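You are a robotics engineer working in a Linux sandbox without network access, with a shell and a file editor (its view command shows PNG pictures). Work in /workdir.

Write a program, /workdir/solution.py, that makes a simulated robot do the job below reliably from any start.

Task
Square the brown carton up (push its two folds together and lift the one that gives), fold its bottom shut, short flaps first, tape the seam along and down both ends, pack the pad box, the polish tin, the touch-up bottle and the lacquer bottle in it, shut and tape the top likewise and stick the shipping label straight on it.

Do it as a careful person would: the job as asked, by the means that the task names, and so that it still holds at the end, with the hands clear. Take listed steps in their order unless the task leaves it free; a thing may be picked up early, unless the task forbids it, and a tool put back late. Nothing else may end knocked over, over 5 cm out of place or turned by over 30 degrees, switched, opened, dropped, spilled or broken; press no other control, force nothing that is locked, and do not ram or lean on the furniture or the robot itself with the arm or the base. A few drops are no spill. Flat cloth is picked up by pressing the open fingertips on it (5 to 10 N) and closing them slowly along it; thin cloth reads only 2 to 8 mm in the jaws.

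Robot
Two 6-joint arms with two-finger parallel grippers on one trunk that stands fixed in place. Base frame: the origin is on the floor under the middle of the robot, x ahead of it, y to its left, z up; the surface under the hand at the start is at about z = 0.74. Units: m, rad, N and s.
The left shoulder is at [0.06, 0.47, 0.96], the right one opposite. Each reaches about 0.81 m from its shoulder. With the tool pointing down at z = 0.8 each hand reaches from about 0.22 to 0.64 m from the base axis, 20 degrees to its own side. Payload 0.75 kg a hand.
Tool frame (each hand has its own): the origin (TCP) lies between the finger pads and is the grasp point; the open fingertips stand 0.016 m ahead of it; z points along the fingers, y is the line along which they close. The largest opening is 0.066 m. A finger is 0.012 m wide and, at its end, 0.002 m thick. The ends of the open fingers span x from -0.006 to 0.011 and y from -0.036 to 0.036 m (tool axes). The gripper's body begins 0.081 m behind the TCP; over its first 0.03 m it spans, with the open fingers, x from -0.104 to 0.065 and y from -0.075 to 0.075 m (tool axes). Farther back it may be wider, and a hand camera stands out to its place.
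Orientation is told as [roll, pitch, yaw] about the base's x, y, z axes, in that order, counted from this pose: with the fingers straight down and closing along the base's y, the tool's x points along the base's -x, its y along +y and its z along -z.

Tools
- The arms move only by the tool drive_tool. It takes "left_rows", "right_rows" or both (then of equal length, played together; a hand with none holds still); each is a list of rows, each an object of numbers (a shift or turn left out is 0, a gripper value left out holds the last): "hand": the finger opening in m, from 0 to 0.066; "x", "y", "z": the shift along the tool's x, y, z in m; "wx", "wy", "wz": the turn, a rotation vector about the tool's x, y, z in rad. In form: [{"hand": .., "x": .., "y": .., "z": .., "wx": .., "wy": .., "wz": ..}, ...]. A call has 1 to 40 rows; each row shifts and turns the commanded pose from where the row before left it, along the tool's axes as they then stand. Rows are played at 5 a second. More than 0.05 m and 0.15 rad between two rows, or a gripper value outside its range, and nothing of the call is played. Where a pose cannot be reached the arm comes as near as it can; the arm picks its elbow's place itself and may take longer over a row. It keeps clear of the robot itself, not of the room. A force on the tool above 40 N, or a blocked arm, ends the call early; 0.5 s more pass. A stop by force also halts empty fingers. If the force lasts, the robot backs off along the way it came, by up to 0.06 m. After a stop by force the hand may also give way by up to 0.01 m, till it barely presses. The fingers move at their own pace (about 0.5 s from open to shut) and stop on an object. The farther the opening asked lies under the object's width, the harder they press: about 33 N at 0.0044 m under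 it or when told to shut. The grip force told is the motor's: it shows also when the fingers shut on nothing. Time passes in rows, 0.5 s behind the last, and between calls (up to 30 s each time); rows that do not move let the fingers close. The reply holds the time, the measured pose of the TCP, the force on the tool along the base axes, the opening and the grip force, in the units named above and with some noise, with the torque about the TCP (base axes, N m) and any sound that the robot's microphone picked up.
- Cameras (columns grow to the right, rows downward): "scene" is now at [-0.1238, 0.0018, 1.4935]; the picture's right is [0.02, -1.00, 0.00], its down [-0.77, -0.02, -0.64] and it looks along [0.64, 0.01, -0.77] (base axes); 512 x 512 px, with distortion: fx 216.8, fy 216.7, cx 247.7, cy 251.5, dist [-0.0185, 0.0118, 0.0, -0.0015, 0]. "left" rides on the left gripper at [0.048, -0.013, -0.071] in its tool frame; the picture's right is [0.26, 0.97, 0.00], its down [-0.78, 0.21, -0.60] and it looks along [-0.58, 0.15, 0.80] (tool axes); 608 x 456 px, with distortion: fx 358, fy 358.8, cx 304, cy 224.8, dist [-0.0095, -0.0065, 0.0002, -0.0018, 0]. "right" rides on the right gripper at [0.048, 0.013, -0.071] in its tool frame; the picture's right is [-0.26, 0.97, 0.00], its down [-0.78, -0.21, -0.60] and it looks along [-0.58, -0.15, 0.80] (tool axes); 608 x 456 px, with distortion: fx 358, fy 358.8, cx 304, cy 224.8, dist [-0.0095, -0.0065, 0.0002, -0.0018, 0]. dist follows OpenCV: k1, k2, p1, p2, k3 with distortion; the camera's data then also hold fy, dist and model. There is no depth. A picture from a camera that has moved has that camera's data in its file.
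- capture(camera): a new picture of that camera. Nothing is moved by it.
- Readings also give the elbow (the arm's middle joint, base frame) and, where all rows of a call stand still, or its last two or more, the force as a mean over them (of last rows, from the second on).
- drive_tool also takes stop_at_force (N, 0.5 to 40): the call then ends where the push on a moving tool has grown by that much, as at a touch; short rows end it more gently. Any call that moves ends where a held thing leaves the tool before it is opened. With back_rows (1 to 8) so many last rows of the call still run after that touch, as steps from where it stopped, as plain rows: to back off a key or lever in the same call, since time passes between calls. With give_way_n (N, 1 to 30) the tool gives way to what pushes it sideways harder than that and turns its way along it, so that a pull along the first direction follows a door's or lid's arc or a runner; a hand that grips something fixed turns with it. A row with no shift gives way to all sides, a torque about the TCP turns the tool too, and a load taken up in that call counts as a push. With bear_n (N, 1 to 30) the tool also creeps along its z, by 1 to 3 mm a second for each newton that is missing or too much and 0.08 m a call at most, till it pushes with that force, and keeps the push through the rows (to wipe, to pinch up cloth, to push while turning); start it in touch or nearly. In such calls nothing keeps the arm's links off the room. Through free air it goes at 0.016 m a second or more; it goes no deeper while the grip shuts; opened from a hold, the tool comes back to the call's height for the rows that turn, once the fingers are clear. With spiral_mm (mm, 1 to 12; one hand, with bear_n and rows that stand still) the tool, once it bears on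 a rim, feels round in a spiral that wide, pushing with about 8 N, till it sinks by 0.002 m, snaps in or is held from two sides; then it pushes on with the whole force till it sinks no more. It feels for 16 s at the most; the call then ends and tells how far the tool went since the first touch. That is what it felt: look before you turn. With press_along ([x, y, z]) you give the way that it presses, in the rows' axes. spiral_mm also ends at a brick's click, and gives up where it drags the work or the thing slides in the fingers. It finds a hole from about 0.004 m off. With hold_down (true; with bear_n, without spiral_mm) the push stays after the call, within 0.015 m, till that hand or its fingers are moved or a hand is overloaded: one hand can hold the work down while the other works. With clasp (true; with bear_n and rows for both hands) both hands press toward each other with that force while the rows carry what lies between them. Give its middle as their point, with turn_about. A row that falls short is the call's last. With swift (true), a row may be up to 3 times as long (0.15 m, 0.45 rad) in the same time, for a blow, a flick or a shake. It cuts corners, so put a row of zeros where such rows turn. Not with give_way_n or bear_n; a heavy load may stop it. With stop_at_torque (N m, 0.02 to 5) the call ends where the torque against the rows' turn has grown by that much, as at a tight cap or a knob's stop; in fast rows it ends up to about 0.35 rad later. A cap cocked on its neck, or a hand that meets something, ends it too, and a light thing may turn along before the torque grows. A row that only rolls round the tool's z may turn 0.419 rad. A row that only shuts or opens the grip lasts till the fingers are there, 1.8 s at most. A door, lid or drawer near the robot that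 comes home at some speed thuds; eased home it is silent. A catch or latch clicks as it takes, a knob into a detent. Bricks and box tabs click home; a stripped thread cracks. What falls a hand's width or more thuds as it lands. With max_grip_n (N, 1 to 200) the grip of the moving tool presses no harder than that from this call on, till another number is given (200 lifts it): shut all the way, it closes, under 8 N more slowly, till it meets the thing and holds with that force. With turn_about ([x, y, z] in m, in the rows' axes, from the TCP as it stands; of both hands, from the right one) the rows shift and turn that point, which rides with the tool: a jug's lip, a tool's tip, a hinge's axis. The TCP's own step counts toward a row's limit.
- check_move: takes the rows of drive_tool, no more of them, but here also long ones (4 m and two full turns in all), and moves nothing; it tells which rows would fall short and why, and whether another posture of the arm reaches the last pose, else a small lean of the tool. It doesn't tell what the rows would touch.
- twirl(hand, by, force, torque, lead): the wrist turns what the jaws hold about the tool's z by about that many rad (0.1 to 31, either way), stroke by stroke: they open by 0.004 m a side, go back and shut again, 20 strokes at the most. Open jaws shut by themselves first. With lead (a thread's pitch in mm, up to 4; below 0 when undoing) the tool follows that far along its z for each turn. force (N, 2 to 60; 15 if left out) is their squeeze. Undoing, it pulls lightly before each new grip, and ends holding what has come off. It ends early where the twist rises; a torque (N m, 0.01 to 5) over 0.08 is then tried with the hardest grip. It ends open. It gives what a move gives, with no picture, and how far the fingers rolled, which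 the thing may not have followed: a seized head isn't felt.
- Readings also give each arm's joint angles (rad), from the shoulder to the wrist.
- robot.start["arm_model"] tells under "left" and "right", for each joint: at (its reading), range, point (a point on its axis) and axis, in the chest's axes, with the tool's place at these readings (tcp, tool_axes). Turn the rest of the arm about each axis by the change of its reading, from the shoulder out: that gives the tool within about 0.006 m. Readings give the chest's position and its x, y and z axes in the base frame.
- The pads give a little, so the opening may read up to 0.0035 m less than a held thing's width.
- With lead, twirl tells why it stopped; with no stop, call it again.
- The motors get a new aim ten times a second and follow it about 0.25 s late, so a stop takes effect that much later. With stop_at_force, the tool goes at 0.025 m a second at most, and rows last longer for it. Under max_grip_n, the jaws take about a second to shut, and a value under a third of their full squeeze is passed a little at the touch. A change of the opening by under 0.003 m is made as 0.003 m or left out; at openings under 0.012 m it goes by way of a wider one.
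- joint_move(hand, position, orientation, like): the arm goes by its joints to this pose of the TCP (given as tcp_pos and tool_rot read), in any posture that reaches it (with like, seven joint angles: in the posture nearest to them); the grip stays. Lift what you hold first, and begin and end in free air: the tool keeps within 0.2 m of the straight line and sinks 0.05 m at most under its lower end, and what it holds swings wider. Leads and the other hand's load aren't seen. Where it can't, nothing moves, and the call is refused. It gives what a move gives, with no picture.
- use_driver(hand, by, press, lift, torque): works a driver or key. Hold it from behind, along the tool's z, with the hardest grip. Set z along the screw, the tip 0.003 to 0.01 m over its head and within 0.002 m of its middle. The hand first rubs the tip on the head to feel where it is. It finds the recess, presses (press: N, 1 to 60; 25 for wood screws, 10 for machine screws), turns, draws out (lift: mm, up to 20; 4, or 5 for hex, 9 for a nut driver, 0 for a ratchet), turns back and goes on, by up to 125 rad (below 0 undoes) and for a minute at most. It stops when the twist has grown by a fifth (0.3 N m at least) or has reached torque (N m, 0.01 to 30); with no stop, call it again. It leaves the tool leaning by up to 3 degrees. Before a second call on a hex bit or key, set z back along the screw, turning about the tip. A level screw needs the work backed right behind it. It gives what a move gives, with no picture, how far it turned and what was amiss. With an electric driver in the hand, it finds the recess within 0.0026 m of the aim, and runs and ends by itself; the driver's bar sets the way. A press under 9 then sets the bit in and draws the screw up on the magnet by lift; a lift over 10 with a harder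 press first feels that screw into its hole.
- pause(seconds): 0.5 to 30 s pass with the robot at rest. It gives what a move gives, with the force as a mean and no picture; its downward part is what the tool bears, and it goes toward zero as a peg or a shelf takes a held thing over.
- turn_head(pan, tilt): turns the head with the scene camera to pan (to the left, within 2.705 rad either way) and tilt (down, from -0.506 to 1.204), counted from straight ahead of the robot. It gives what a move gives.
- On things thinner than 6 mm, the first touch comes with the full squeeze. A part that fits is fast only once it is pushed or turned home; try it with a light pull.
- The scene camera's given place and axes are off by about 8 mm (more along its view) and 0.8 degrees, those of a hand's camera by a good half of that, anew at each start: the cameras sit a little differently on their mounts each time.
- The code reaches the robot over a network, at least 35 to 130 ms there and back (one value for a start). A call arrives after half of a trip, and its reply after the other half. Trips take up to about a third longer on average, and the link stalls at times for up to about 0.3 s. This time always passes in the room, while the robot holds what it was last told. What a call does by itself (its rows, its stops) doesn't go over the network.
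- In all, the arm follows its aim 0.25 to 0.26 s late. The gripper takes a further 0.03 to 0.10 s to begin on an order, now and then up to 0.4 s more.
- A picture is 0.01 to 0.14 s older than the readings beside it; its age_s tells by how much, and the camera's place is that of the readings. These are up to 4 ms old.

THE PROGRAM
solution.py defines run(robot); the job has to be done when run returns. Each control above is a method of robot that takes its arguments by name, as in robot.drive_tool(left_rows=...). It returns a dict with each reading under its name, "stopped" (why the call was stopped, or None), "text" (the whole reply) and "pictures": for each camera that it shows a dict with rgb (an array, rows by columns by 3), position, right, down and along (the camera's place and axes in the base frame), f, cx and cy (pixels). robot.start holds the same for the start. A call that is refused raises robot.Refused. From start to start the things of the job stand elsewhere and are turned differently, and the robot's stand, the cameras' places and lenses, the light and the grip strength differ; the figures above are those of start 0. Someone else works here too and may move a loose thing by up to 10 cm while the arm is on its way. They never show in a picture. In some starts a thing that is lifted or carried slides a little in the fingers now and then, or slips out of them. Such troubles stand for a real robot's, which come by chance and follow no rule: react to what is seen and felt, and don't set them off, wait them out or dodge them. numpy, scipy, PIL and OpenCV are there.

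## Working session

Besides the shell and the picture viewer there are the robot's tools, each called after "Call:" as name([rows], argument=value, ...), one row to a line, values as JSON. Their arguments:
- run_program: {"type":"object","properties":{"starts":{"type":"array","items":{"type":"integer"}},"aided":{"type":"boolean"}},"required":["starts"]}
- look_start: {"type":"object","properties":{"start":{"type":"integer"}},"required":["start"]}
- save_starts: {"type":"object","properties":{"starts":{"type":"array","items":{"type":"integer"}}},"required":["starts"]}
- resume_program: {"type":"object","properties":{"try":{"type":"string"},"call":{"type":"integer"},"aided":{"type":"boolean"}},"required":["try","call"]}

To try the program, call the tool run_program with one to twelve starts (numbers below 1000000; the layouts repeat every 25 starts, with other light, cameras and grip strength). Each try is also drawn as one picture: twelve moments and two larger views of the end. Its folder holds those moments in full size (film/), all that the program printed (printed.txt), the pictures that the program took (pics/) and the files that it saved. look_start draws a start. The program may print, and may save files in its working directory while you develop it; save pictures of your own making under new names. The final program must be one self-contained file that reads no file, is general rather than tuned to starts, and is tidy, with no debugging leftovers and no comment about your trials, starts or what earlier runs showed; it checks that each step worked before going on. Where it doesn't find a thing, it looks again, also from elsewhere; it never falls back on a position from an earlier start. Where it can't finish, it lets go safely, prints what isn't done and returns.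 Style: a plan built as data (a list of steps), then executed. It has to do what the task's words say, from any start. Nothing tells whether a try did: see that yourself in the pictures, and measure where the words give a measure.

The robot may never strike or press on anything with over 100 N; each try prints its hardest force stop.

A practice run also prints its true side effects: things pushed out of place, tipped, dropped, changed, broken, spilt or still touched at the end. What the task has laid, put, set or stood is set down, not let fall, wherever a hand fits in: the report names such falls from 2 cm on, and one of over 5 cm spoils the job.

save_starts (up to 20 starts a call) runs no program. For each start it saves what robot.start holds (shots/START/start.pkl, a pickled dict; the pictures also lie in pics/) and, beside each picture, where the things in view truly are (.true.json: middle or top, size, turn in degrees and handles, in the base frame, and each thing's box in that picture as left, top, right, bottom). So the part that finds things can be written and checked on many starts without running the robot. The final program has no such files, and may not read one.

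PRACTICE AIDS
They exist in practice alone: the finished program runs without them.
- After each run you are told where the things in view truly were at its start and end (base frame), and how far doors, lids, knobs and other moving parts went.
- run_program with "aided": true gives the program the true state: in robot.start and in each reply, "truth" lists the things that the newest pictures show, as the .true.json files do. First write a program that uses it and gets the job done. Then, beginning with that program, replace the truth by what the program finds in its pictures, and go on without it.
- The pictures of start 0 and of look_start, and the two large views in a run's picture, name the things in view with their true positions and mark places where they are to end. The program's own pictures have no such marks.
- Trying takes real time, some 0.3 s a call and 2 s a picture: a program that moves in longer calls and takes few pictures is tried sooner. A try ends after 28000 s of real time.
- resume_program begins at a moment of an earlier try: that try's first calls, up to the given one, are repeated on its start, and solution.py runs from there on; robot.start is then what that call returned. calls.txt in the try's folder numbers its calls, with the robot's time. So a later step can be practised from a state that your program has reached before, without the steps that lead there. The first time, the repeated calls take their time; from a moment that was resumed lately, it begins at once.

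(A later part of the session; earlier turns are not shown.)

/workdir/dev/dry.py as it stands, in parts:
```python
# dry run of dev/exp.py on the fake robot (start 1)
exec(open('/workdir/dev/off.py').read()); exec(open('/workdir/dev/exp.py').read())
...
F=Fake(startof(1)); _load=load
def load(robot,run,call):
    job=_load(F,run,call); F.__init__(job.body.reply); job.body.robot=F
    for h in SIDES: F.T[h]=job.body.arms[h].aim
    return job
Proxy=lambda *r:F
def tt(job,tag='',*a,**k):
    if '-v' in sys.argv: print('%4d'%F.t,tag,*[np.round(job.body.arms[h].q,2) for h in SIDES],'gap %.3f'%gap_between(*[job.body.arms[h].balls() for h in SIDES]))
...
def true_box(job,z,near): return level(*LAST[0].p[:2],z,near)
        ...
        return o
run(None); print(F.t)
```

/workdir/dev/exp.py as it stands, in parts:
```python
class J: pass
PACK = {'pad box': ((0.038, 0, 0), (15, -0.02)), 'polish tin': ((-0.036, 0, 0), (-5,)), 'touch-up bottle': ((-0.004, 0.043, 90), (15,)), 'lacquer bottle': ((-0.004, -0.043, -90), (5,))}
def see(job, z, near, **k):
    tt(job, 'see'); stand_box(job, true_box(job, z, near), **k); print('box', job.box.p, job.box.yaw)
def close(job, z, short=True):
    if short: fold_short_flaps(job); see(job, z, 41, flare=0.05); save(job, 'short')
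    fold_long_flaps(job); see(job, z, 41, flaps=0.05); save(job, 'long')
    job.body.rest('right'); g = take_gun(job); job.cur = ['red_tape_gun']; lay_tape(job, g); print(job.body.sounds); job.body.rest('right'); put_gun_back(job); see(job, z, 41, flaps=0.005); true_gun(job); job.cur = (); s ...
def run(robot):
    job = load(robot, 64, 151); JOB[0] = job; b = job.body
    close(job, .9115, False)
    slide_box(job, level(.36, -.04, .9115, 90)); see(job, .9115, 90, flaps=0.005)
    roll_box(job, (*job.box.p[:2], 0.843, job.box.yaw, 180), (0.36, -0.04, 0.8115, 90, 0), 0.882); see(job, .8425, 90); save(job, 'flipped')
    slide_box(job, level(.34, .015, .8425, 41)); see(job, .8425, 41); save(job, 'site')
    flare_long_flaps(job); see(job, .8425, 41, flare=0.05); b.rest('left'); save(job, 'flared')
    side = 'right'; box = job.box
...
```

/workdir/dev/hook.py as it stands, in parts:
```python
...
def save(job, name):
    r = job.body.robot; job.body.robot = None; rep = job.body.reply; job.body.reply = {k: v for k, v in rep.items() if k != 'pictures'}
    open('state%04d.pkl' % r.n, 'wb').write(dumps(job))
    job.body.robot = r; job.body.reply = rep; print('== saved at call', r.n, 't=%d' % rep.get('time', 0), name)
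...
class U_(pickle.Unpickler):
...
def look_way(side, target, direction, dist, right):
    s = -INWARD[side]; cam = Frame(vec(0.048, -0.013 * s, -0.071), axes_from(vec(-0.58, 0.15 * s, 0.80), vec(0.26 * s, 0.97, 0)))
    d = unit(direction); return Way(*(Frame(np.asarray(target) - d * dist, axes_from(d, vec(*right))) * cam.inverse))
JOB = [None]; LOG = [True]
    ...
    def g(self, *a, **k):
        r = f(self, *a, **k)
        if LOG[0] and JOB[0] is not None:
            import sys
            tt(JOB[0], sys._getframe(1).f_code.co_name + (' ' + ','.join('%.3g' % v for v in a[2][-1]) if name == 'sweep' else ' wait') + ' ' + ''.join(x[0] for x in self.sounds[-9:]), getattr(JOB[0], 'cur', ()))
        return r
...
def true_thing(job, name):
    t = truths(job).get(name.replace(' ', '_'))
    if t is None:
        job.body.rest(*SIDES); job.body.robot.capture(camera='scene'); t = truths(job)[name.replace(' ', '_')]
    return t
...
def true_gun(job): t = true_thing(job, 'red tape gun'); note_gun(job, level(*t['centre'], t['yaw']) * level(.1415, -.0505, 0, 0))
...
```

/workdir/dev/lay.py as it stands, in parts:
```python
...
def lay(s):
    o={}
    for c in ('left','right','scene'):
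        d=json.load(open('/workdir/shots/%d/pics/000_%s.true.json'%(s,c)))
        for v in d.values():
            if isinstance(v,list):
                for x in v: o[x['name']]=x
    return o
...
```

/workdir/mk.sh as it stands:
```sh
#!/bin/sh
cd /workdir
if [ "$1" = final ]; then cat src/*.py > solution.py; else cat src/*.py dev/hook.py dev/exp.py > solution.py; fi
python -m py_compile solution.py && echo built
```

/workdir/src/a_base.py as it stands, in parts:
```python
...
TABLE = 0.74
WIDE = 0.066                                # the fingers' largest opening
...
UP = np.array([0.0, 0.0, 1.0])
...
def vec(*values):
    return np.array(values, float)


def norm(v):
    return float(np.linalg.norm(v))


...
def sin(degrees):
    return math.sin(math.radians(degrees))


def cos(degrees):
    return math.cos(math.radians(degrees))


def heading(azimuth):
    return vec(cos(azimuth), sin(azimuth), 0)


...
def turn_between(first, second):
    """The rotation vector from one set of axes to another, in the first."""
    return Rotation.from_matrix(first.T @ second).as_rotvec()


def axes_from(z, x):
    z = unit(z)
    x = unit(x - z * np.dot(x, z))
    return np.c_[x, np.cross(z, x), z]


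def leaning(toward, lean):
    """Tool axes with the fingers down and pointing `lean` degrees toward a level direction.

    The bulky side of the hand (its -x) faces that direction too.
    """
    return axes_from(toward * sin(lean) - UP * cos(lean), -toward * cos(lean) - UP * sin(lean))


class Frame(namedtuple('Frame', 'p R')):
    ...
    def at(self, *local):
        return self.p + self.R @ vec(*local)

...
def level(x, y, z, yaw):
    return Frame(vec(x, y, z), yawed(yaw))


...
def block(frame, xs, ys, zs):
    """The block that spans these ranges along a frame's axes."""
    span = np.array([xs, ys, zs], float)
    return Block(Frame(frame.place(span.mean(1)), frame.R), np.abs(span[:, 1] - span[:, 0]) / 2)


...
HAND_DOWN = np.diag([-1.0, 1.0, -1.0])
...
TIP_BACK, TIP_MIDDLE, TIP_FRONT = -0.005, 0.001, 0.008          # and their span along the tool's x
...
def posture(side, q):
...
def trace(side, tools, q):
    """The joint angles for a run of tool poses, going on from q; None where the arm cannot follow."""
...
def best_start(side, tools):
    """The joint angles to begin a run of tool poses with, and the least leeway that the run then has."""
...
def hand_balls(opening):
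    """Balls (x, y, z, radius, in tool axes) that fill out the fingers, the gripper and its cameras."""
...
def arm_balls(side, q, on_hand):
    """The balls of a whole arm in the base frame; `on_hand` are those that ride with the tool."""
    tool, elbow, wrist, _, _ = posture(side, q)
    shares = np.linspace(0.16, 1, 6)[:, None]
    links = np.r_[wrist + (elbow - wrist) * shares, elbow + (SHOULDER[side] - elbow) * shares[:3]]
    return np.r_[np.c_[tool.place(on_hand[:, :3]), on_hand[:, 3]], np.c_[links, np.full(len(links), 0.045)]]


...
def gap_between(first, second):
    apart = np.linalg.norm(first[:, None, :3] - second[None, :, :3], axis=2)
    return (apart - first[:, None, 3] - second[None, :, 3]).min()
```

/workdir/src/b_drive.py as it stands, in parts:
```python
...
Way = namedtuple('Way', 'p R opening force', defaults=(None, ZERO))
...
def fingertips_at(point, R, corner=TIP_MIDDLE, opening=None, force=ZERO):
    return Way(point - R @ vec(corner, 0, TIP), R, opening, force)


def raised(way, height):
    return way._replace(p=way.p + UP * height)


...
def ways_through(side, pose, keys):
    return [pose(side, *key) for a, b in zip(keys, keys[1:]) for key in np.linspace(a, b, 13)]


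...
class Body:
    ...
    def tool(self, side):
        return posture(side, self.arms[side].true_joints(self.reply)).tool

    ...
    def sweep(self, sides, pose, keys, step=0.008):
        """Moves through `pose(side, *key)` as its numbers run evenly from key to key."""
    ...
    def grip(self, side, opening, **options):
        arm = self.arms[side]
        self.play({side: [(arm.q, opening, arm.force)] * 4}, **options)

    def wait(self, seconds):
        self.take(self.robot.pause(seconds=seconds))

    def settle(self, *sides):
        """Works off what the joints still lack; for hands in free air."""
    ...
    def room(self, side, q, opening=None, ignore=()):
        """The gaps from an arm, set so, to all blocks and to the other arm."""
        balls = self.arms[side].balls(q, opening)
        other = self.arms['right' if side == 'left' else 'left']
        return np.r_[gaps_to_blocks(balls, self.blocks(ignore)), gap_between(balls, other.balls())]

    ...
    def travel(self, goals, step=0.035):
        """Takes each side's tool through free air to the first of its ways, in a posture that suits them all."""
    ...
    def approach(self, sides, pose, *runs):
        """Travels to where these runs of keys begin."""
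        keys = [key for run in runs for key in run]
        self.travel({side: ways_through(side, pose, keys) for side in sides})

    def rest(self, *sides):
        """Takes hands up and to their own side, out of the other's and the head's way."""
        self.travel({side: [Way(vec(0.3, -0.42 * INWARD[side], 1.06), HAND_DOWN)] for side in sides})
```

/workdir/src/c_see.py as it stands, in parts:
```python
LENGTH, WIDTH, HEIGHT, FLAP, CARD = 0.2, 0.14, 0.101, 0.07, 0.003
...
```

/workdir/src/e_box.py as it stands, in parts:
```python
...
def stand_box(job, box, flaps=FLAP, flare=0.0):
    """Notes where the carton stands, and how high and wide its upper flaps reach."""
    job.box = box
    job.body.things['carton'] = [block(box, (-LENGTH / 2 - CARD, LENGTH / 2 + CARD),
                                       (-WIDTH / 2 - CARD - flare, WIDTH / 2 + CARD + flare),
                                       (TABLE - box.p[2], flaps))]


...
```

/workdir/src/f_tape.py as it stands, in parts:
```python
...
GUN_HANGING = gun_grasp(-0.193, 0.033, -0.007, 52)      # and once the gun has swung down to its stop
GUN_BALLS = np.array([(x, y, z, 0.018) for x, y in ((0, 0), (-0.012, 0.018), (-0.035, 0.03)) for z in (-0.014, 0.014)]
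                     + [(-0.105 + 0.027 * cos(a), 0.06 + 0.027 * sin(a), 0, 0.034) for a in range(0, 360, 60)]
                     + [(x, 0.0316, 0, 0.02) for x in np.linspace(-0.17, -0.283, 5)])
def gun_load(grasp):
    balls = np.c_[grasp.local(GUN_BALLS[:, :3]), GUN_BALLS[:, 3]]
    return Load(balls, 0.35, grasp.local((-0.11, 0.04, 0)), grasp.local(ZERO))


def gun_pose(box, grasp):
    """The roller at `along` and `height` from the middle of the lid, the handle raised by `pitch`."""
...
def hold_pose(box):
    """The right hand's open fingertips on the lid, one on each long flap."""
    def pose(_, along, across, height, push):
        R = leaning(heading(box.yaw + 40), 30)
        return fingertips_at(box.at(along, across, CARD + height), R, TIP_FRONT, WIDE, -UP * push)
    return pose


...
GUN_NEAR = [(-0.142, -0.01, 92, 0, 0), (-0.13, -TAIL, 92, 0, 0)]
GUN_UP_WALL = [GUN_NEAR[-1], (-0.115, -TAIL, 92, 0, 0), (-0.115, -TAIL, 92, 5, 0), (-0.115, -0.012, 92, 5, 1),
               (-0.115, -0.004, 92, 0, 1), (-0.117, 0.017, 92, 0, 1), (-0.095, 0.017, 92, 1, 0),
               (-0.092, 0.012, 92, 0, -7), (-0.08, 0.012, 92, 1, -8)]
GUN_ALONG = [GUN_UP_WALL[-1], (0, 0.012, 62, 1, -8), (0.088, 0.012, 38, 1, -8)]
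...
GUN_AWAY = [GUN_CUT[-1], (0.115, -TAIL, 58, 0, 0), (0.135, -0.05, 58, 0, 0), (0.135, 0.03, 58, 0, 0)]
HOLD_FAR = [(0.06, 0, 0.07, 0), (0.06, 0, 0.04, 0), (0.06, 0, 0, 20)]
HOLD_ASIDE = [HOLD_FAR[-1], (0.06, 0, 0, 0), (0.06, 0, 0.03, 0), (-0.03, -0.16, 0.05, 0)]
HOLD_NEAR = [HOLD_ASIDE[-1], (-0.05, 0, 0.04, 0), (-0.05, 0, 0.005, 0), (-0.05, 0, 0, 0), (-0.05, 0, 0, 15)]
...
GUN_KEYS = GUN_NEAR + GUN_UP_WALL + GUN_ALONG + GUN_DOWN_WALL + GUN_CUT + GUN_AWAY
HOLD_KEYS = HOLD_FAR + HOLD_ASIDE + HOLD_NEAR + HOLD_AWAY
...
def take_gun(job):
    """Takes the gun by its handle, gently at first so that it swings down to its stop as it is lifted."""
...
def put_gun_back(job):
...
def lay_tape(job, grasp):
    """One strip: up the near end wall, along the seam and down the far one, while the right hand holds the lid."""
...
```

View /workdir/runs/065_start1/film.png

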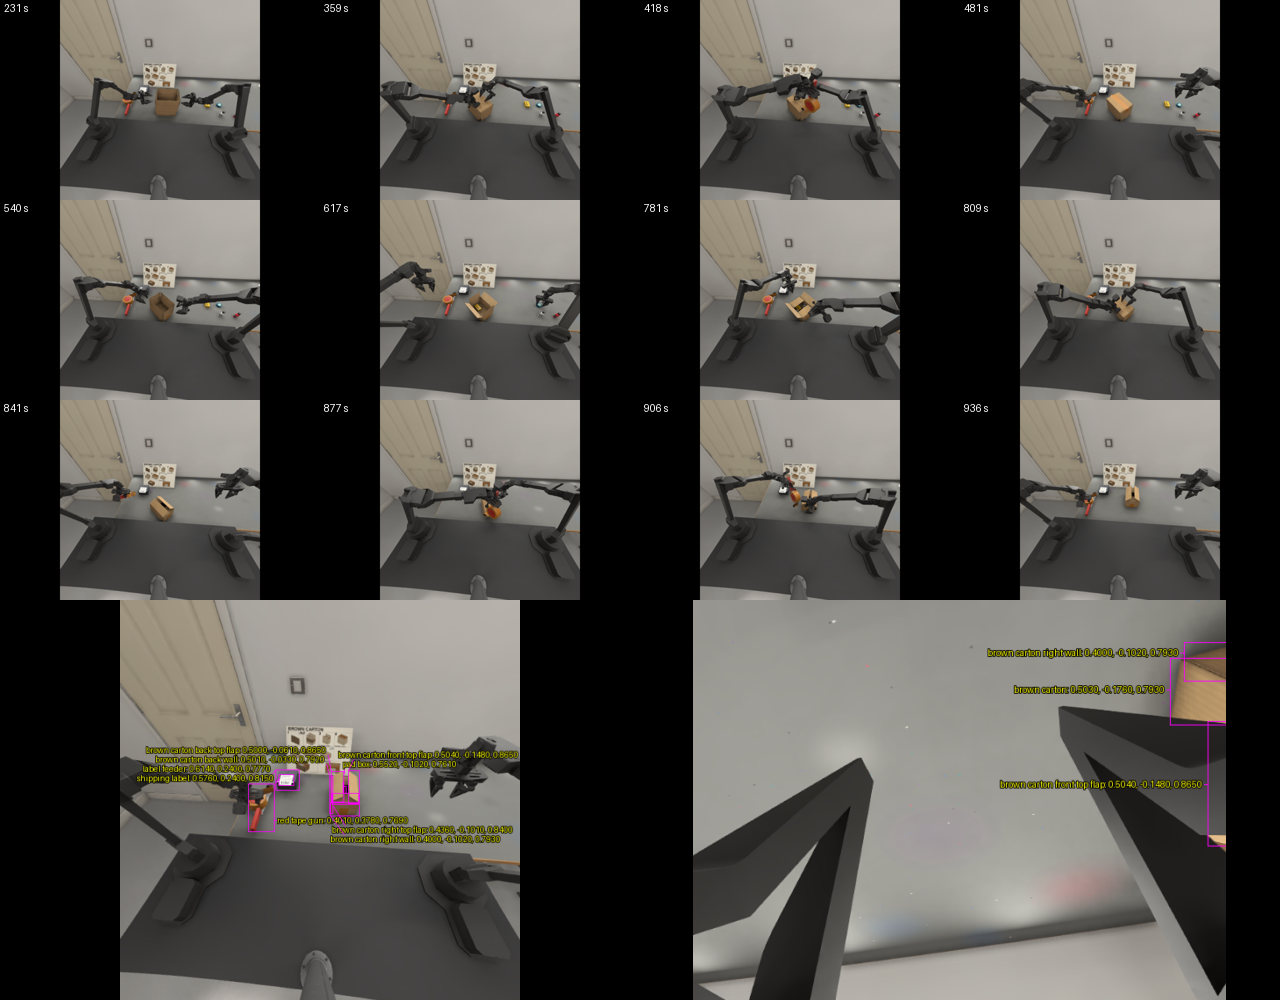

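```bash
cd /workdir
python - <<'E'
import pickle,glob
for i,f in enumerate(sorted(glob.glob('runs/065_start1/cap*.pkl'))):
    d=pickle.load(open(f,'rb'))
    if 'lay_tape' in d['tag'] : print(i,d['n'],d['tag'][:40])
E
```

```text
7 182 lay_tape -0.13,-0.055,92,0,0 
8 187 lay_tape 0.06,0,0,20 
9 189 lay_tape -0.08,0.012,92,1,-8 rr
10 191 lay_tape -0.03,-0.16,0.05,0 rr
11 194 lay_tape 0.088,0.012,38,1,-8 rrrrrrrrr
12 196 lay_tape -0.05,0,0,15 rrrrrrrrr
13 198 lay_tape 0.115,-0.058,35,-5,-2 rrrrrrrrr
14 200 lay_tape 0.115,-0.055,58,-5,0 rrrrrrrrs
15 202 lay_tape 0.135,0.03,58,0,0 rrrrrrrrs
16 204 lay_tape -0.03,-0.16,0.05,0 rrrrrrrrs
52 353 lay_tape -0.13,-0.055,92,0,0 rrrrrrrrs
53 358 lay_tape 0.06,0,0,20 rrrrrrrrs
54 360 lay_tape -0.08,0.012,92,1,-8 rrrrrrrrs
55 362 lay_tape -0.03,-0.16,0.05,0 rrrrrrrrs
56 365 lay_tape 0.088,0.012,38,1,-8 rrrrrrrrs
57 367 lay_tape -0.05,0,0,15 rrrrrrrrs
58 369 lay_tape 0.115,-0.058,35,-5,-2 rrrrrrrrs
59 371 lay_tape 0.115,-0.055,58,-5,0 rrrrrrrrs
60 373 lay_tape 0.135,0.03,58,0,0 rrrrrrrrs
61 375 lay_tape -0.03,-0.16,0.05,0 rrrrrrrrs
```

```bash
cd /workdir && python - <<'E'
import pickle,glob,cv2,numpy as np
fs=sorted(glob.glob('runs/065_start1/cap*.pkl')); ims=[]
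for i in (7,8,9,52,53,54):
    d=pickle.load(open(fs[i],'rb')); im=d['pic']['rgb'][:,:,::-1][170:340,170:340]
    ims.append(cv2.resize(im,None,fx=2.5,fy=2.5,interpolation=cv2.INTER_CUBIC))
    print(i,d['rep']['left_ft_force'],d['rep']['right_ft_force'])
cv2.imwrite('/tmp/m.png',np.vstack([np.hstack(ims[:3]),np.hstack(ims[3:])]))
E
```

```text
7 [3.1, -24.6, -1.1] [2.3, 0.3, 0.3]
8 [-1.9, 10.8, -7.8] [6.8, 9.6, 21.4]
9 [3.7, -17.8, 6.0] [3.6, 4.1, 19.7]
52 [3.2, -20.5, -4.6] [2.4, 0.4, 0.4]
53 [1.9, -5.3, -7.4] [0.4, 1.6, 19.1]
54 [0.9, -22.8, 2.0] [-1.0, 0.1, 17.1]
```

View /tmp/m.png

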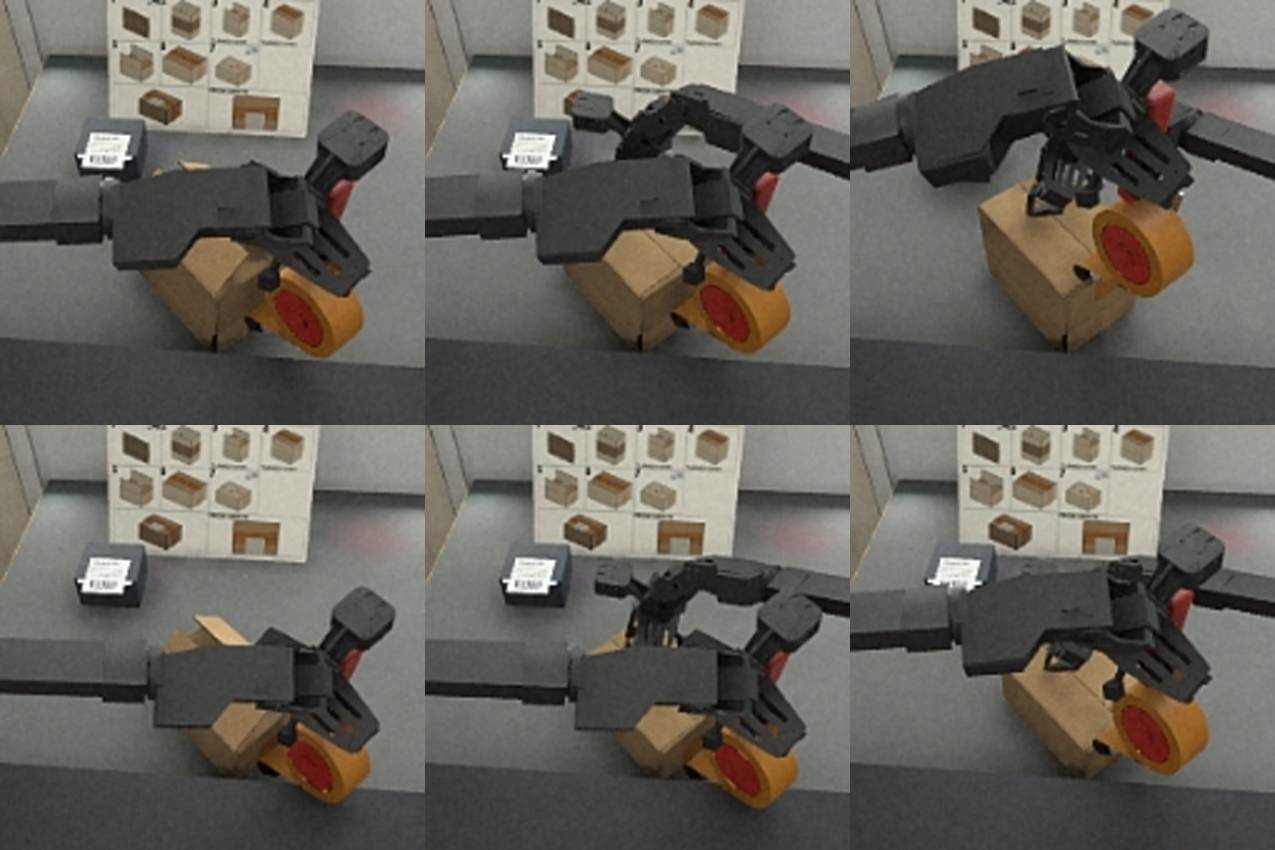

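```bash
cd /workdir && cat > /tmp/t.py <<'E'
exec(open('/workdir/dev/off.py').read())
def gaps(box,s,psi,lean,gk,verbose=False):
    gun=gun_pose(box,GUN_HANGING)
    R=leaning(heading(box.yaw+psi),lean); w=fingertips_at(box.at(s,0,CARD),R,TIP_FRONT)
    ws=[raised(w,.07),raised(w,.035),w]
    q,lw=best_start('right',ws)
    if q is None: return None
    qr=trace('right',ws,q)[-1]; br=arm_balls('right',qr,hand_balls(WIDE))
    out=[]
    for k in gk:
        q,_=best_start('left',[gun('left',*k)])
        bl=arm_balls('left',q,np.r_[hand_balls(.02),gun_load(GUN_HANGING).balls])
        d=np.linalg.norm(bl[:,None,:3]-br[None,:,:3],axis=2)-bl[:,None,3]-br[None,:,3]
        i,j=np.unravel_index(d.argmin(),d.shape); out.append((round(d.min(),3),i,j))
    return round(lw,2),out
gk=[(-.115,-.055,92,0,0),(-.115,-.012,92,0,0),(-.08,.012,92,0,0)]
for box in (level(.336,.03,.9115,43),level(.3365,.0055,.8425,43)):
    print(box.p)
    for a in [(.06,40,30),(.06,30,20),(.06,40,20),(.06,40,15),(.06,50,20),(.06,50,30),(.07,40,20),(.07,50,20),(.07,30,15),(.07,40,10)]:
        print(a,gaps(box,*a,gk))
print(len(hand_balls(0)),len(GUN_BALLS))
E
python /tmp/t.py | sed 's/np.float64//g; s/np.int64//g'
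```

```text
[0.336  0.03   0.9115]
(0.06, 40, 30) (0.5, [((0.029), (13), (20)), ((0.03), (32), (19)), ((0.021), (31), (19))])
(0.06, 30, 20) None
(0.06, 40, 20) None
(0.06, 40, 15) None
(0.06, 50, 20) None
(0.06, 50, 30) (0.38, [((0.04), (33), (20)), ((0.04), (32), (20)), ((0.031), (4), (19))])
(0.07, 40, 20) None
(0.07, 50, 20) None
(0.07, 30, 15) None
(0.07, 40, 10) None
[0.3365 0.0055 0.8425]
(0.06, 40, 30) (0.52, [((0.01), (13), (20)), ((0.025), (33), (20)), ((0.018), (32), (19))])
(0.06, 30, 20) (0.44, [((-0.008), (13), (20)), ((0.004), (33), (20)), ((-0.002), (32), (19))])
(0.06, 40, 20) (0.42, [((0.001), (13), (20)), ((0.012), (33), (20)), ((0.008), (32), (19))])
(0.06, 40, 15) (0.35, [((-0.002), (13), (21)), ((0.009), (33), (20)), ((-0.001), (32), (20))])
(0.06, 50, 20) (0.39, [((0.009), (13), (21)), ((0.02), (33), (20)), ((0.014), (32), (20))])
(0.06, 50, 30) (0.48, [((0.021), (13), (20)), ((0.035), (33), (20)), ((0.03), (32), (19))])
(0.07, 40, 20) (0.37, [((0.005), (13), (21)), ((0.015), (33), (20)), ((0.008), (32), (20))])
(0.07, 50, 20) (0.34, [((0.01), (13), (21)), ((0.024), (33), (20)), ((0.014), (32), (20))])
(0.07, 30, 15) (0.28, [((-0.005), (13), (21)), ((0.006), (33), (21)), ((-0.006), (32), (20))])
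(0.07, 40, 10) None
18 17
```

```bash
cd /workdir && sed -i 's/for a in \[.*/for a in [(.06,40,40),(.06,40,50),(.06,50,40),(.06,50,50),(.06,60,30),(.06,60,40),(.07,50,40),(.07,50,35),(.07,60,35),(.075,55,40)]:/' /tmp/t.py && python /tmp/t.py | sed 's/np.float64//g; s/np.int64//g'
```

```text
[0.336  0.03   0.9115]
(0.06, 40, 40) (0.61, [((0.039), (33), (19)), ((0.04), (31), (19)), ((0.032), (29), (11))])
(0.06, 40, 50) (0.65, [((0.053), (33), (19)), ((0.052), (31), (19)), ((0.024), (29), (11))])
(0.06, 50, 40) (0.56, [((0.055), (13), (20)), ((0.056), (31), (19)), ((0.035), (29), (11))])
(0.06, 50, 50) (0.6, [((0.064), (28), (11)), ((0.062), (29), (11)), ((0.031), (29), (11))])
(0.06, 60, 30) (0.19, [((0.048), (33), (20)), ((0.048), (31), (20)), ((0.041), (4), (19))])
(0.06, 60, 40) (0.49, [((0.067), (33), (20)), ((0.067), (31), (20)), ((0.043), (29), (11))])
(0.07, 50, 40) (0.52, [((0.057), (13), (20)), ((0.057), (4), (19)), ((0.045), (29), (11))])
(0.07, 50, 35) (0.46, [((0.049), (33), (20)), ((0.049), (32), (20)), ((0.042), (4), (19))])
(0.07, 60, 35) (0.26, [((0.058), (33), (20)), ((0.058), (31), (20)), ((0.053), (4), (19))])
(0.075, 55, 40) (0.46, [((0.062), (33), (20)), ((0.063), (31), (20)), ((0.053), (29), (11))])
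[0.3365 0.0055 0.8425]
(0.06, 40, 40) (0.57, [((0.026), (13), (20)), ((0.037), (32), (19)), ((0.031), (4), (18))])
(0.06, 40, 50) (0.59, [((0.043), (13), (20)), ((0.049), (32), (19)), ((0.024), (29), (11))])
(0.06, 50, 40) (0.53, [((0.038), (13), (20)), ((0.052), (33), (20)), ((0.035), (29), (11))])
(0.06, 50, 50) (0.54, [((0.056), (13), (20)), ((0.062), (29), (11)), ((0.031), (29), (11))])
(0.06, 60, 30) (0.43, [((0.032), (13), (20)), ((0.044), (33), (20)), ((0.042), (31), (19))])
(0.06, 60, 40) (0.47, [((0.051), (13), (20)), ((0.062), (33), (20)), ((0.043), (29), (11))])
(0.07, 50, 40) (0.5, [((0.04), (13), (20)), ((0.052), (33), (20)), ((0.045), (29), (11))])
(0.07, 50, 35) (0.48, [((0.031), (13), (20)), ((0.044), (33), (20)), ((0.04), (31), (19))])
(0.07, 60, 35) (0.42, [((0.042), (13), (21)), ((0.055), (33), (20)), ((0.052), (4), (19))])
(0.075, 55, 40) (0.45, [((0.047), (13), (21)), ((0.059), (33), (20)), ((0.053), (29), (11))])
18 17
```

```bash
cd /workdir && python - <<'E'
import pickle,glob,json
d=pickle.load(open(sorted(glob.glob('runs/065_start1/cap*.pkl'))[52],'rb'))
for t in d['truth']:
    if 'label' in t['name'] or 'goal' in str(t): print(t)
E
cat dev/lay.py; python - <<'E'
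exec(open('/workdir/dev/lay.py').read().split("if __name__")[0])
for s in range(25):
    o=lay(s); l=o.get('shipping label'); f=o.get('label feeder'); g=o['red tape gun']
    print(s,l and (l['centre'],l['yaw'],l.get('size')),f and f['centre'],'gun',g['centre'][:2],g['yaw'])
E
```

```text
{'name': 'shipping label', 'centre': [0.576, 0.24, 0.815], 'size': [0.076, 0.09, 0.0], 'yaw': -90.0, 'tilt': 0, 'foot_top_z': [0.814, 0.816]}
import json,glob,numpy as np,cv2
def lay(s):
    o={}
    for c in ('left','right','scene'):
        d=json.load(open('/workdir/shots/%d/pics/000_%s.true.json'%(s,c)))
        for v in d.values():
            if isinstance(v,list):
                for x in v: o[x['name']]=x
    return o
if __name__=='__main__':
    ims=[]
    for s in range(25):
        o=lay(s); im=np.full((210,345,3),255,np.uint8)
        P=lambda x,y:(int((0.65-y)*300),int((0.85-x)*300))
        def box(c,yaw,x0,x1,y0,y1,col):
            a=np.radians(yaw); R=np.array([[np.cos(a),-np.sin(a)],[np.sin(a),np.cos(a)]])
            cv2.fillPoly(im,[np.array([P(*(c[:2]+R@p)) for p in ([x0,y0],[x1,y0],[x1,y1],[x0,y1])])],col)
        for x in np.arange(.2,.81,.1): cv2.line(im,P(x,.65),P(x,-.5),(230,230,230))
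        for y in np.arange(-.5,.61,.1): cv2.line(im,P(.15,y),P(.85,y),(230,230,230) if abs(y)>.01 else (150,150,150))
        for n,x in o.items():
            if 'size' not in x or 'centre' not in x: continue
            c=np.array(x['centre']); a,b=x['size'][0]/2,x['size'][1]/2
            if n=='brown carton': box(c,x['yaw'],-.1,.24,-.121,.121,(120,180,220))
            elif n=='red tape gun': box(c,x['yaw'],-.153,-.02,-.029,-.009,(0,0,255)); box(c,x['yaw'],-.02,.09,-.05,.062,(0,140,255)); box(c,x['yaw'],.09,.153,-.062,-.025,(0,140,255))
            else: box(c,x['yaw'],-a,a,-b,b,{'pad box':(0,220,220),'polish tin':(160,160,0),'touch-up bottle':(0,0,200),'lacquer bottle':(200,0,200),'shipping label':(0,200,0)}.get(n,(60,60,60)))
        cv2.putText(im,str(s),(3,14),0,.5,0); cv2.rectangle(im,(0,0),(344,209),0); ims.append(im)
    cv2.imwrite('/tmp/m.png',np.vstack([np.hstack(ims[i:i+5]) for i in range(0,25,5)]))Traceback (most recent call last):
  File "<stdin>", line 3, in <module>
KeyError: 'red tape gun'
```

```bash
cd /workdir && python - <<'E'
exec(open('/workdir/dev/lay.py').read().split("if __name__")[0])
for s in range(25):
    o=lay(s); l=o.get('shipping label'); f=o.get('label feeder'); g=o.get('red tape gun')
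    print(s,l and (l['centre'][:2],l['yaw']),f and f['centre'][:2],'gun',g and (g['centre'][:2],g['yaw']))
E
python dev/lay.py; cp /tmp/m.png /tmp/lay.png; ls runs/*/pics/*left.png | wc -l; grep -l -i "label" runs/*/solution.py | head
```

```text
0 ([0.554, 0.186], -81.0) [0.592, 0.192] gun None
1 ([0.576, 0.24], -90.0) None gun ([0.406, 0.384], 2.0)
2 ([0.578, 0.234], -75.0) None gun ([0.415, 0.418], -5.0)
3 ([0.603, 0.339], -78.0) None gun ([0.432, 0.528], -3.0)
4 ([0.643, 0.222], -72.0) None gun None
5 ([0.544, 0.239], -92.0) None gun ([0.407, 0.384], 2.0)
6 ([0.537, 0.104], -78.0) [0.574, 0.111] gun None
7 ([0.523, 0.243], -67.0) [0.558, 0.258] gun ([0.408, 0.432], 6.0)
8 ([0.576, 0.24], -90.0) None gun ([0.407, 0.384], 2.0)
9 ([0.576, 0.14], -90.0) None gun ([0.407, 0.284], 2.0)
10 ([0.576, 0.24], -90.0) None gun None
11 ([0.576, 0.14], -90.0) None gun ([0.407, 0.284], 2.0)
12 ([0.618, 0.186], -90.0) [0.656, 0.186] gun ([0.424, 0.304], 4.0)
13 ([0.569, 0.239], -88.0) None gun None
14 ([0.576, 0.19], -90.0) [0.614, 0.19] gun ([0.406, 0.334], 2.0)
15 ([0.626, 0.24], -90.0) None gun ([0.457, 0.384], 2.0)
16 ([0.576, 0.29], -90.0) [0.614, 0.29] gun ([0.406, 0.434], 2.0)
17 ([0.576, 0.24], -90.0) [0.614, 0.24] gun ([0.406, 0.384], 2.0)
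18 ([0.514, 0.107], -50.0) [0.543, 0.131] gun ([0.456, 0.33], 7.0)
19 ([0.644, 0.273], -83.0) None gun ([0.441, 0.413], 6.0)
20 ([0.55, 0.231], -91.0) None gun ([0.431, 0.381], -1.0)
21 ([0.572, 0.223], -82.0) None gun None
22 ([0.576, 0.14], -90.0) None gun ([0.407, 0.284], 2.0)
23 ([0.576, 0.24], -90.0) None gun ([0.406, 0.384], 2.0)
24 ([0.536, 0.22], -92.0) [0.574, 0.219] gun ([0.438, 0.381], -3.0)
94
runs/056_start1/solution.py
runs/057_start1/solution.py
runs/058_start1/solution.py
runs/059_start1/solution.py
runs/060_start1/solution.py
runs/061_start1/solution.py
runs/062_start1/solution.py
runs/063_start1/solution.py
runs/064_start1/solution.py
runs/065_start1/solution.py
```

View /tmp/lay.png

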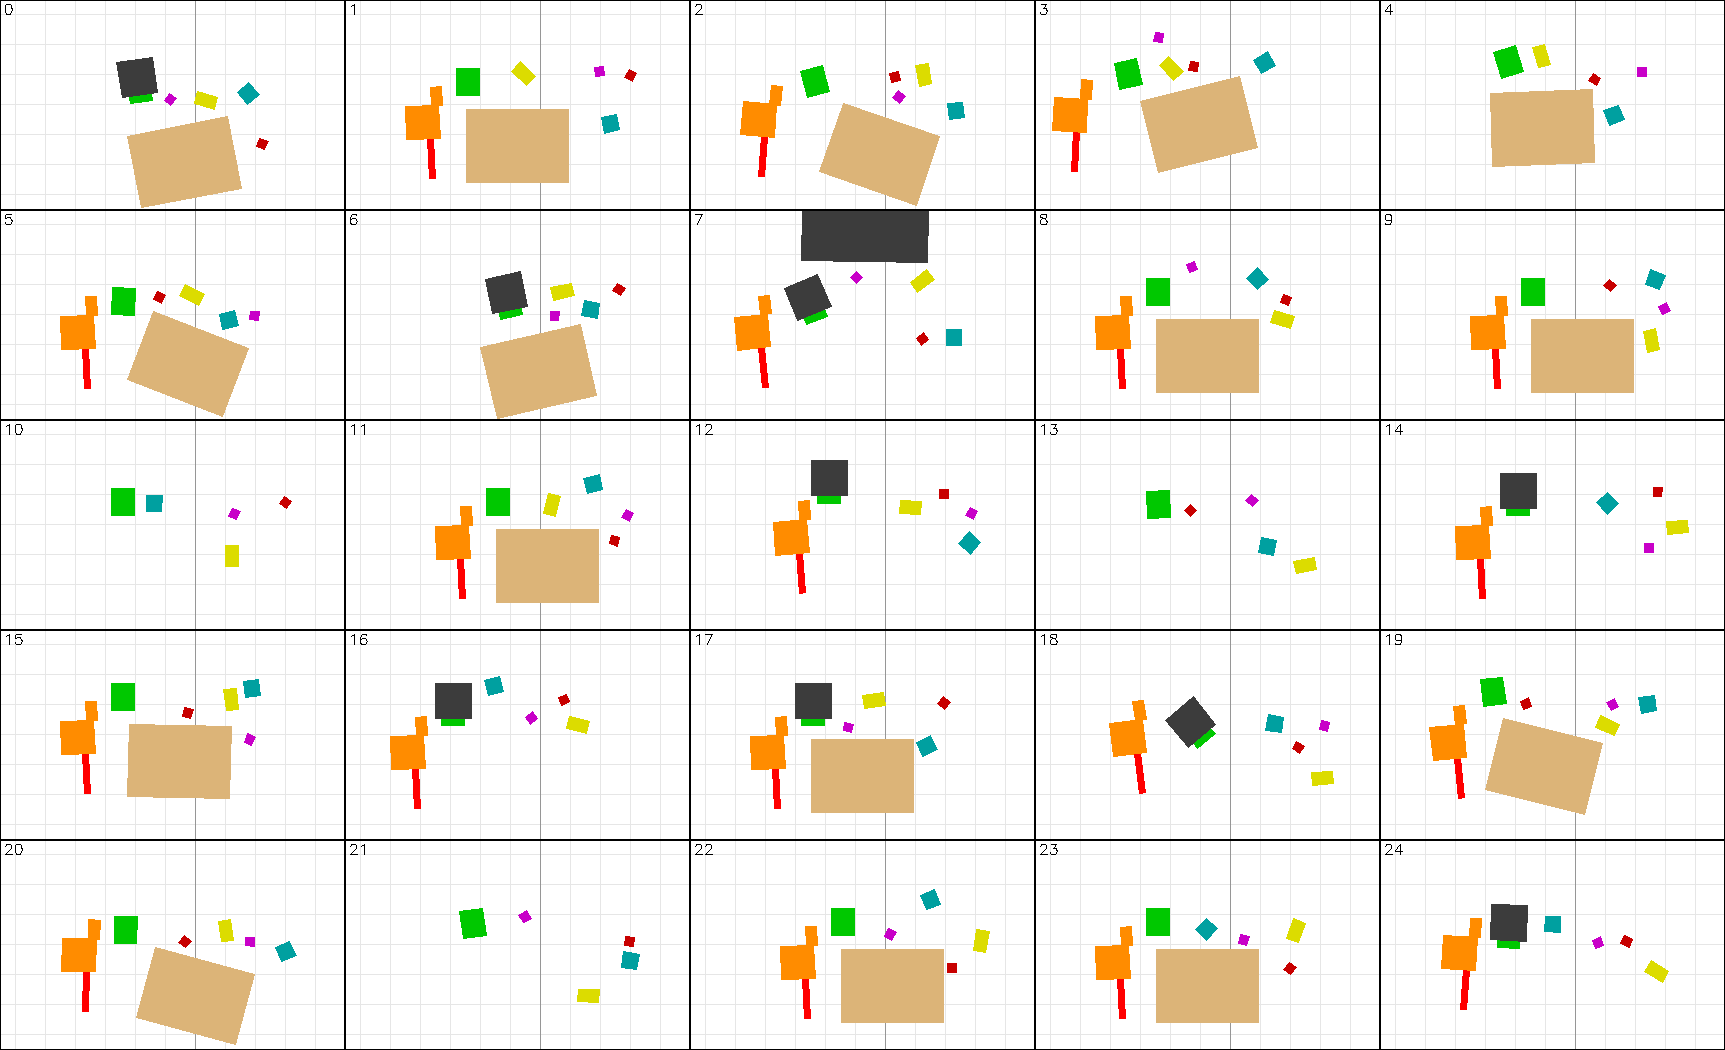

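```bash
cd /workdir && python - <<'E'
s=open('src/f_tape.py').read()
s=s.replace("R = leaning(heading(box.yaw + 40), 30)","R = leaning(heading(box.yaw + np.interp(height, (0, 0.045), (52, 40))), 40)")
s=s.replace('''HOLD_FAR = [(0.06, 0, 0.07, 0), (0.06, 0, 0.04, 0), (0.06, 0, 0, 20)]
HOLD_ASIDE = [HOLD_FAR[-1], (0.06, 0, 0, 0), (0.06, 0, 0.03, 0), (-0.03, -0.16, 0.05, 0)]''','''HOLD_FAR = [(0.065, 0, 0.07, 0), (0.065, 0, 0.04, 0), (0.065, 0, 0, 20)]
HOLD_ASIDE = [HOLD_FAR[-1], (0.065, 0, 0, 0), (0.065, -0.01, 0.02, 0), (-0.03, -0.16, 0.05, 0)]''')
open('src/f_tape.py','w').write(s)
open('src/h_label.py','w').write('''# ---------------------------------------------------------------- the label
# Its frame lies in its middle, with x along its length, from the end that stands over the feeder's edge.

LABEL_LENGTH, LABEL_WIDTH, LABEL_HEIGHT, PINCH = 0.09, 0.076, 0.815, 0.017


def note_label(job, label):
    job.label = label
    job.body.things['feeder'] = [block(label, (-0.021, 0.1), (-0.062, 0.062), (TABLE - LABEL_HEIGHT, 0))]


def pinch_pose(label, hand):
    """The left fingers over and under the label's near end, pitched down; `hand` tells to which side the hand bulks."""
    def pose(_, ahead, height, pitch, opening):
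        along = label.R[:, 0]
        R = axes_from(along * cos(pitch) - UP * sin(pitch), hand * label.R[:, 1])
        return fingertips_at(label.at(PINCH - LABEL_LENGTH / 2 + ahead, 0, height), R, opening=opening)
    return pose


def take_label(job, hand, pitch):
    body, pose = job.body, pinch_pose(job.label, hand)
    near = [(-0.05, 0.03, pitch, 0.03), (-0.03, 0, pitch, 0.03)]
    pinch = [near[-1], (0, 0, pitch, 0.03)]
    peel = [(0, 0, pitch, 0), (-0.002, 0.02, pitch, 0), (0.01, 0.06, pitch, 0), (0, 0.13, pitch, 0)]
    body.approach(['left'], pose, near, pinch, peel)
    body.sweep(['left'], pose, near)
    body.settle('left')
    body.sweep(['left'], pose, pinch, step=0.005)
    body.grip('left', 0.0)
    body.wait(0.5)
    for a, b in zip(peel, peel[1:]):
        body.sweep(['left'], pose, [a, b], step=0.004)


''')
open('dev/exp.py','w').write('''class J: pass
def see(job, z, near, **k):
    tt(job, 'see'); stand_box(job, true_box(job, z, near), **k); print('box', job.box.p, job.box.yaw)
def true_label(job): t = true_thing(job, 'shipping label'); note_label(job, level(*t['centre'], t['yaw'] + 90))
_tt = tt
def run(robot):
    global tt
    job = load(robot, 65, 336); JOB[0] = job; b = job.body
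    b.rest('right'); g = take_gun(job); job.cur = ['red_tape_gun']; b.sounds = []; lay_tape(job, g); print(b.sounds); b.rest('right'); put_gun_back(job); see(job, .8425, 41, flaps=0.005); true_gun(job); job.cur = ['shipping_label']; save(job, 'taped')
    true_label(job)
    b.travel({'right': [look_way('right', job.label.p + UP * .03, (0.1, 1, -.55), .25, (-1, 0, 0))]})
    def tt(job, tag='', more=(), cam='scene'): _tt(job, tag, more, 'right')
    take_label(job, 1, 25); save(job, 'label')
    _tt(job, 'l', job.cur, 'left'); _tt(job, 'l', job.cur, 'scene')
''')
E
cat > /tmp/t.py <<'E'
exec(open('/workdir/dev/off.py').read())
job=load(None,65,336); b=job.body; b.arms['right'].q=best_start('right',[Way(vec(0.3,-0.42,1.06),HAND_DOWN)])[0]
for box in (level(.336,.03,.9115,43),level(.3365,.0055,.8425,43)):
    gun,hold=gun_pose(box,GUN_HANGING),hold_pose(box)
    def Q(side,pose,allk,k):
        ws=ways_through(side,pose,allk); q,lw=best_start(side,ws); tr=trace(side,ws,q); w=pose(side,*k)
        return min(tr,key=lambda q:norm(posture(side,q).tool.p-w.p)+norm(turn_between(posture(side,q).tool.R,w.R))*.1),lw
    def gap(gk,hk):
        (ql,l1),(qr,l2)=Q('left',gun,GUN_KEYS,gk),Q('right',hold,HOLD_KEYS,hk)
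        return round(gap_between(arm_balls('left',ql,np.r_[hand_balls(.02),gun_load(GUN_HANGING).balls]),arm_balls('right',qr,hand_balls(WIDE))),3)
    print([gap(GUN_NEAR[-1],h) for h in HOLD_FAR],[gap(g,HOLD_FAR[-1]) for g in GUN_UP_WALL],[gap(GUN_UP_WALL[-1],h) for h in HOLD_ASIDE])
    print([gap(g,HOLD_ASIDE[-1]) for g in GUN_ALONG],[gap(GUN_ALONG[-1],h) for h in HOLD_NEAR],Q('right',hold,HOLD_KEYS,HOLD_FAR[0])[1])
stand_box(job,box,0.005)
for l in (level(.576,.24,.815,0),level(.644,.273,.815,7),level(.514,.107,.815,40),level(.576,.14,.815,0),level(.537,.104,.815,12)):
  note_label(job,l)
  for hand in (1,-1):
    o=[]
    for p in (15,25,35,45):
        pose=pinch_pose(l,hand); ws=ways_through('left',pose,[(-.05,.03,p,.03),(-.03,0,p,.03),(0,0,p,.03)]); q,lw=best_start('left',ws)
        o.append((p,round(lw,2),None if q is None else round(min(b.room('left',x,.03,['feeder']).min() for x in trace('left',ws,q)),3)))
    print(l.p,hand,o)
E
python /tmp/t.py | sed 's/np.float64//g'
```

```text
Traceback (most recent call last):
  File "/tmp/t.py", line 2, in <module>
    job=load(None,65,336); b=job.body; b.arms['right'].q=best_start('right',[Way(vec(0.3,-0.42,1.06),HAND_DOWN)])[0]
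  File "/workdir/dev/hook.py", line 51, in load
    job = U_(open(glob.glob('/workdir/runs/%03d_start*/state%04d.pkl' % (run, call) if isinstance(run, int) else '/workdir/runs/%s/state%04d.pkl' % (run, call))[0], 'rb')).load()
  File "/workdir/dev/hook.py", line 48, in persistent_load
    def persistent_load(s, n): return globals()[n]
                                      ~~~~~~~~~^^^
KeyError: 'J'
```

```bash
cd /workdir && echo "class J: pass" >> dev/hook.py && sed -i 's/job=load(None,65,336)/job=load(Fake(startof(1)),65,336)/' /tmp/t.py && python /tmp/t.py | sed 's/np.float64//g'
```

```text
[(0.031), (0.036), (0.059)] [(0.059), (0.059), (0.059), (0.059), (0.058), (0.059), (0.054), (0.053), (0.041)] [(0.041), (0.041), (0.04), (0.095)]
[(0.095), (0.1), (0.159)] [(0.159), (0.089), (0.085), (0.085), (0.085)] 0.5238111095654024
[(0.025), (0.025), (0.043)] [(0.043), (0.041), (0.041), (0.054), (0.055), (0.054), (0.052), (0.052), (0.041)] [(0.041), (0.041), (0.04), (0.095)]
[(0.095), (0.1), (0.159)] [(0.159), (0.089), (0.085), (0.085), (0.085)] 0.502994047112478
[0.576 0.24  0.815] 1 [(15, 0.5, (0.01)), (25, 0.59, (0.024)), (35, 0.66, (0.039)), (45, 0.69, (0.056))]
[0.576 0.24  0.815] -1 [(15, 0.5, (0.016)), (25, 0.59, (0.036)), (35, 0.66, (0.054)), (45, 0.69, (0.061))]
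[0.644 0.273 0.815] 1 [(15, 0.42, (0.02)), (25, 0.49, (0.034)), (35, 0.5, (0.046)), (45, 0.56, (0.05))]
[0.644 0.273 0.815] -1 [(15, 0.42, (0.016)), (25, 0.5, (0.036)), (35, 0.55, (0.046)), (45, 0.57, (0.053))]
[0.514 0.107 0.815] 1 [(15, -1.0, None), (25, -1.0, None), (35, 0.08, (-0.038)), (45, 0.16, (-0.032))]
[0.514 0.107 0.815] -1 [(15, -1.0, None), (25, -1.0, None), (35, 0.09, (-0.038)), (45, 0.17, (-0.032))]
[0.576 0.14  0.815] 1 [(15, 0.39, (-0.034)), (25, 0.46, (-0.014)), (35, 0.51, (-0.006)), (45, 0.54, (0.007))]
[0.576 0.14  0.815] -1 [(15, 0.39, (-0.023)), (25, 0.47, (-0.012)), (35, 0.43, (-0.005)), (45, 0.54, (0.008))]
[0.537 0.104 0.815] 1 [(15, 0.28, (-0.071)), (25, 0.36, (-0.061)), (35, 0.41, (-0.038)), (45, 0.45, (-0.022))]
[0.537 0.104 0.815] -1 [(15, 0.29, (-0.07)), (25, 0.36, (-0.061)), (35, 0.35, (-0.038)), (45, 0.45, (-0.022))]
```

```bash
cd /workdir && sed -i 's/take_label(job, 1, 25)/take_label(job, -1, 25)/' dev/exp.py && python - <<'E'
s=open('dev/dry.py').read()
s=s.replace("run(None); print(F.t)","_tt=tt; run(None); print(F.t)").replace("def tt(job,tag='',*a,**k):","def tt(job,tag='',*a,**k):")
open('dev/dry.py','w').write(s)
E
sed -i 's/^LAST=.*/LAST=[level(.3365,.0055,0,0)]/' dev/dry.py; python dev/dry.py 2>&1 | tail; ./mk.sh
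```

```text
  File "<string>", line 11, in run
  File "/workdir/src/b_drive.py", line 276, in travel
    tracks = {side: self.track_to(side, ways, step) for side, ways in goals.items()}
                    ~~~~~~~~~~~~~^^^^^^^^^^^^^^^^^^
  File "/workdir/src/b_drive.py", line 261, in track_to
    require(goal is not None, f'the {side} hand cannot reach')
    ~~~~~~~^^^^^^^^^^^^^^^^^^^^^^^^^^^^^^^^^^^^^^^^^^^^^^^^^^^
  File "/workdir/src/a_base.py", line 33, in require
    raise Failure(complaint)
Failure: the right hand cannot reach
built
```

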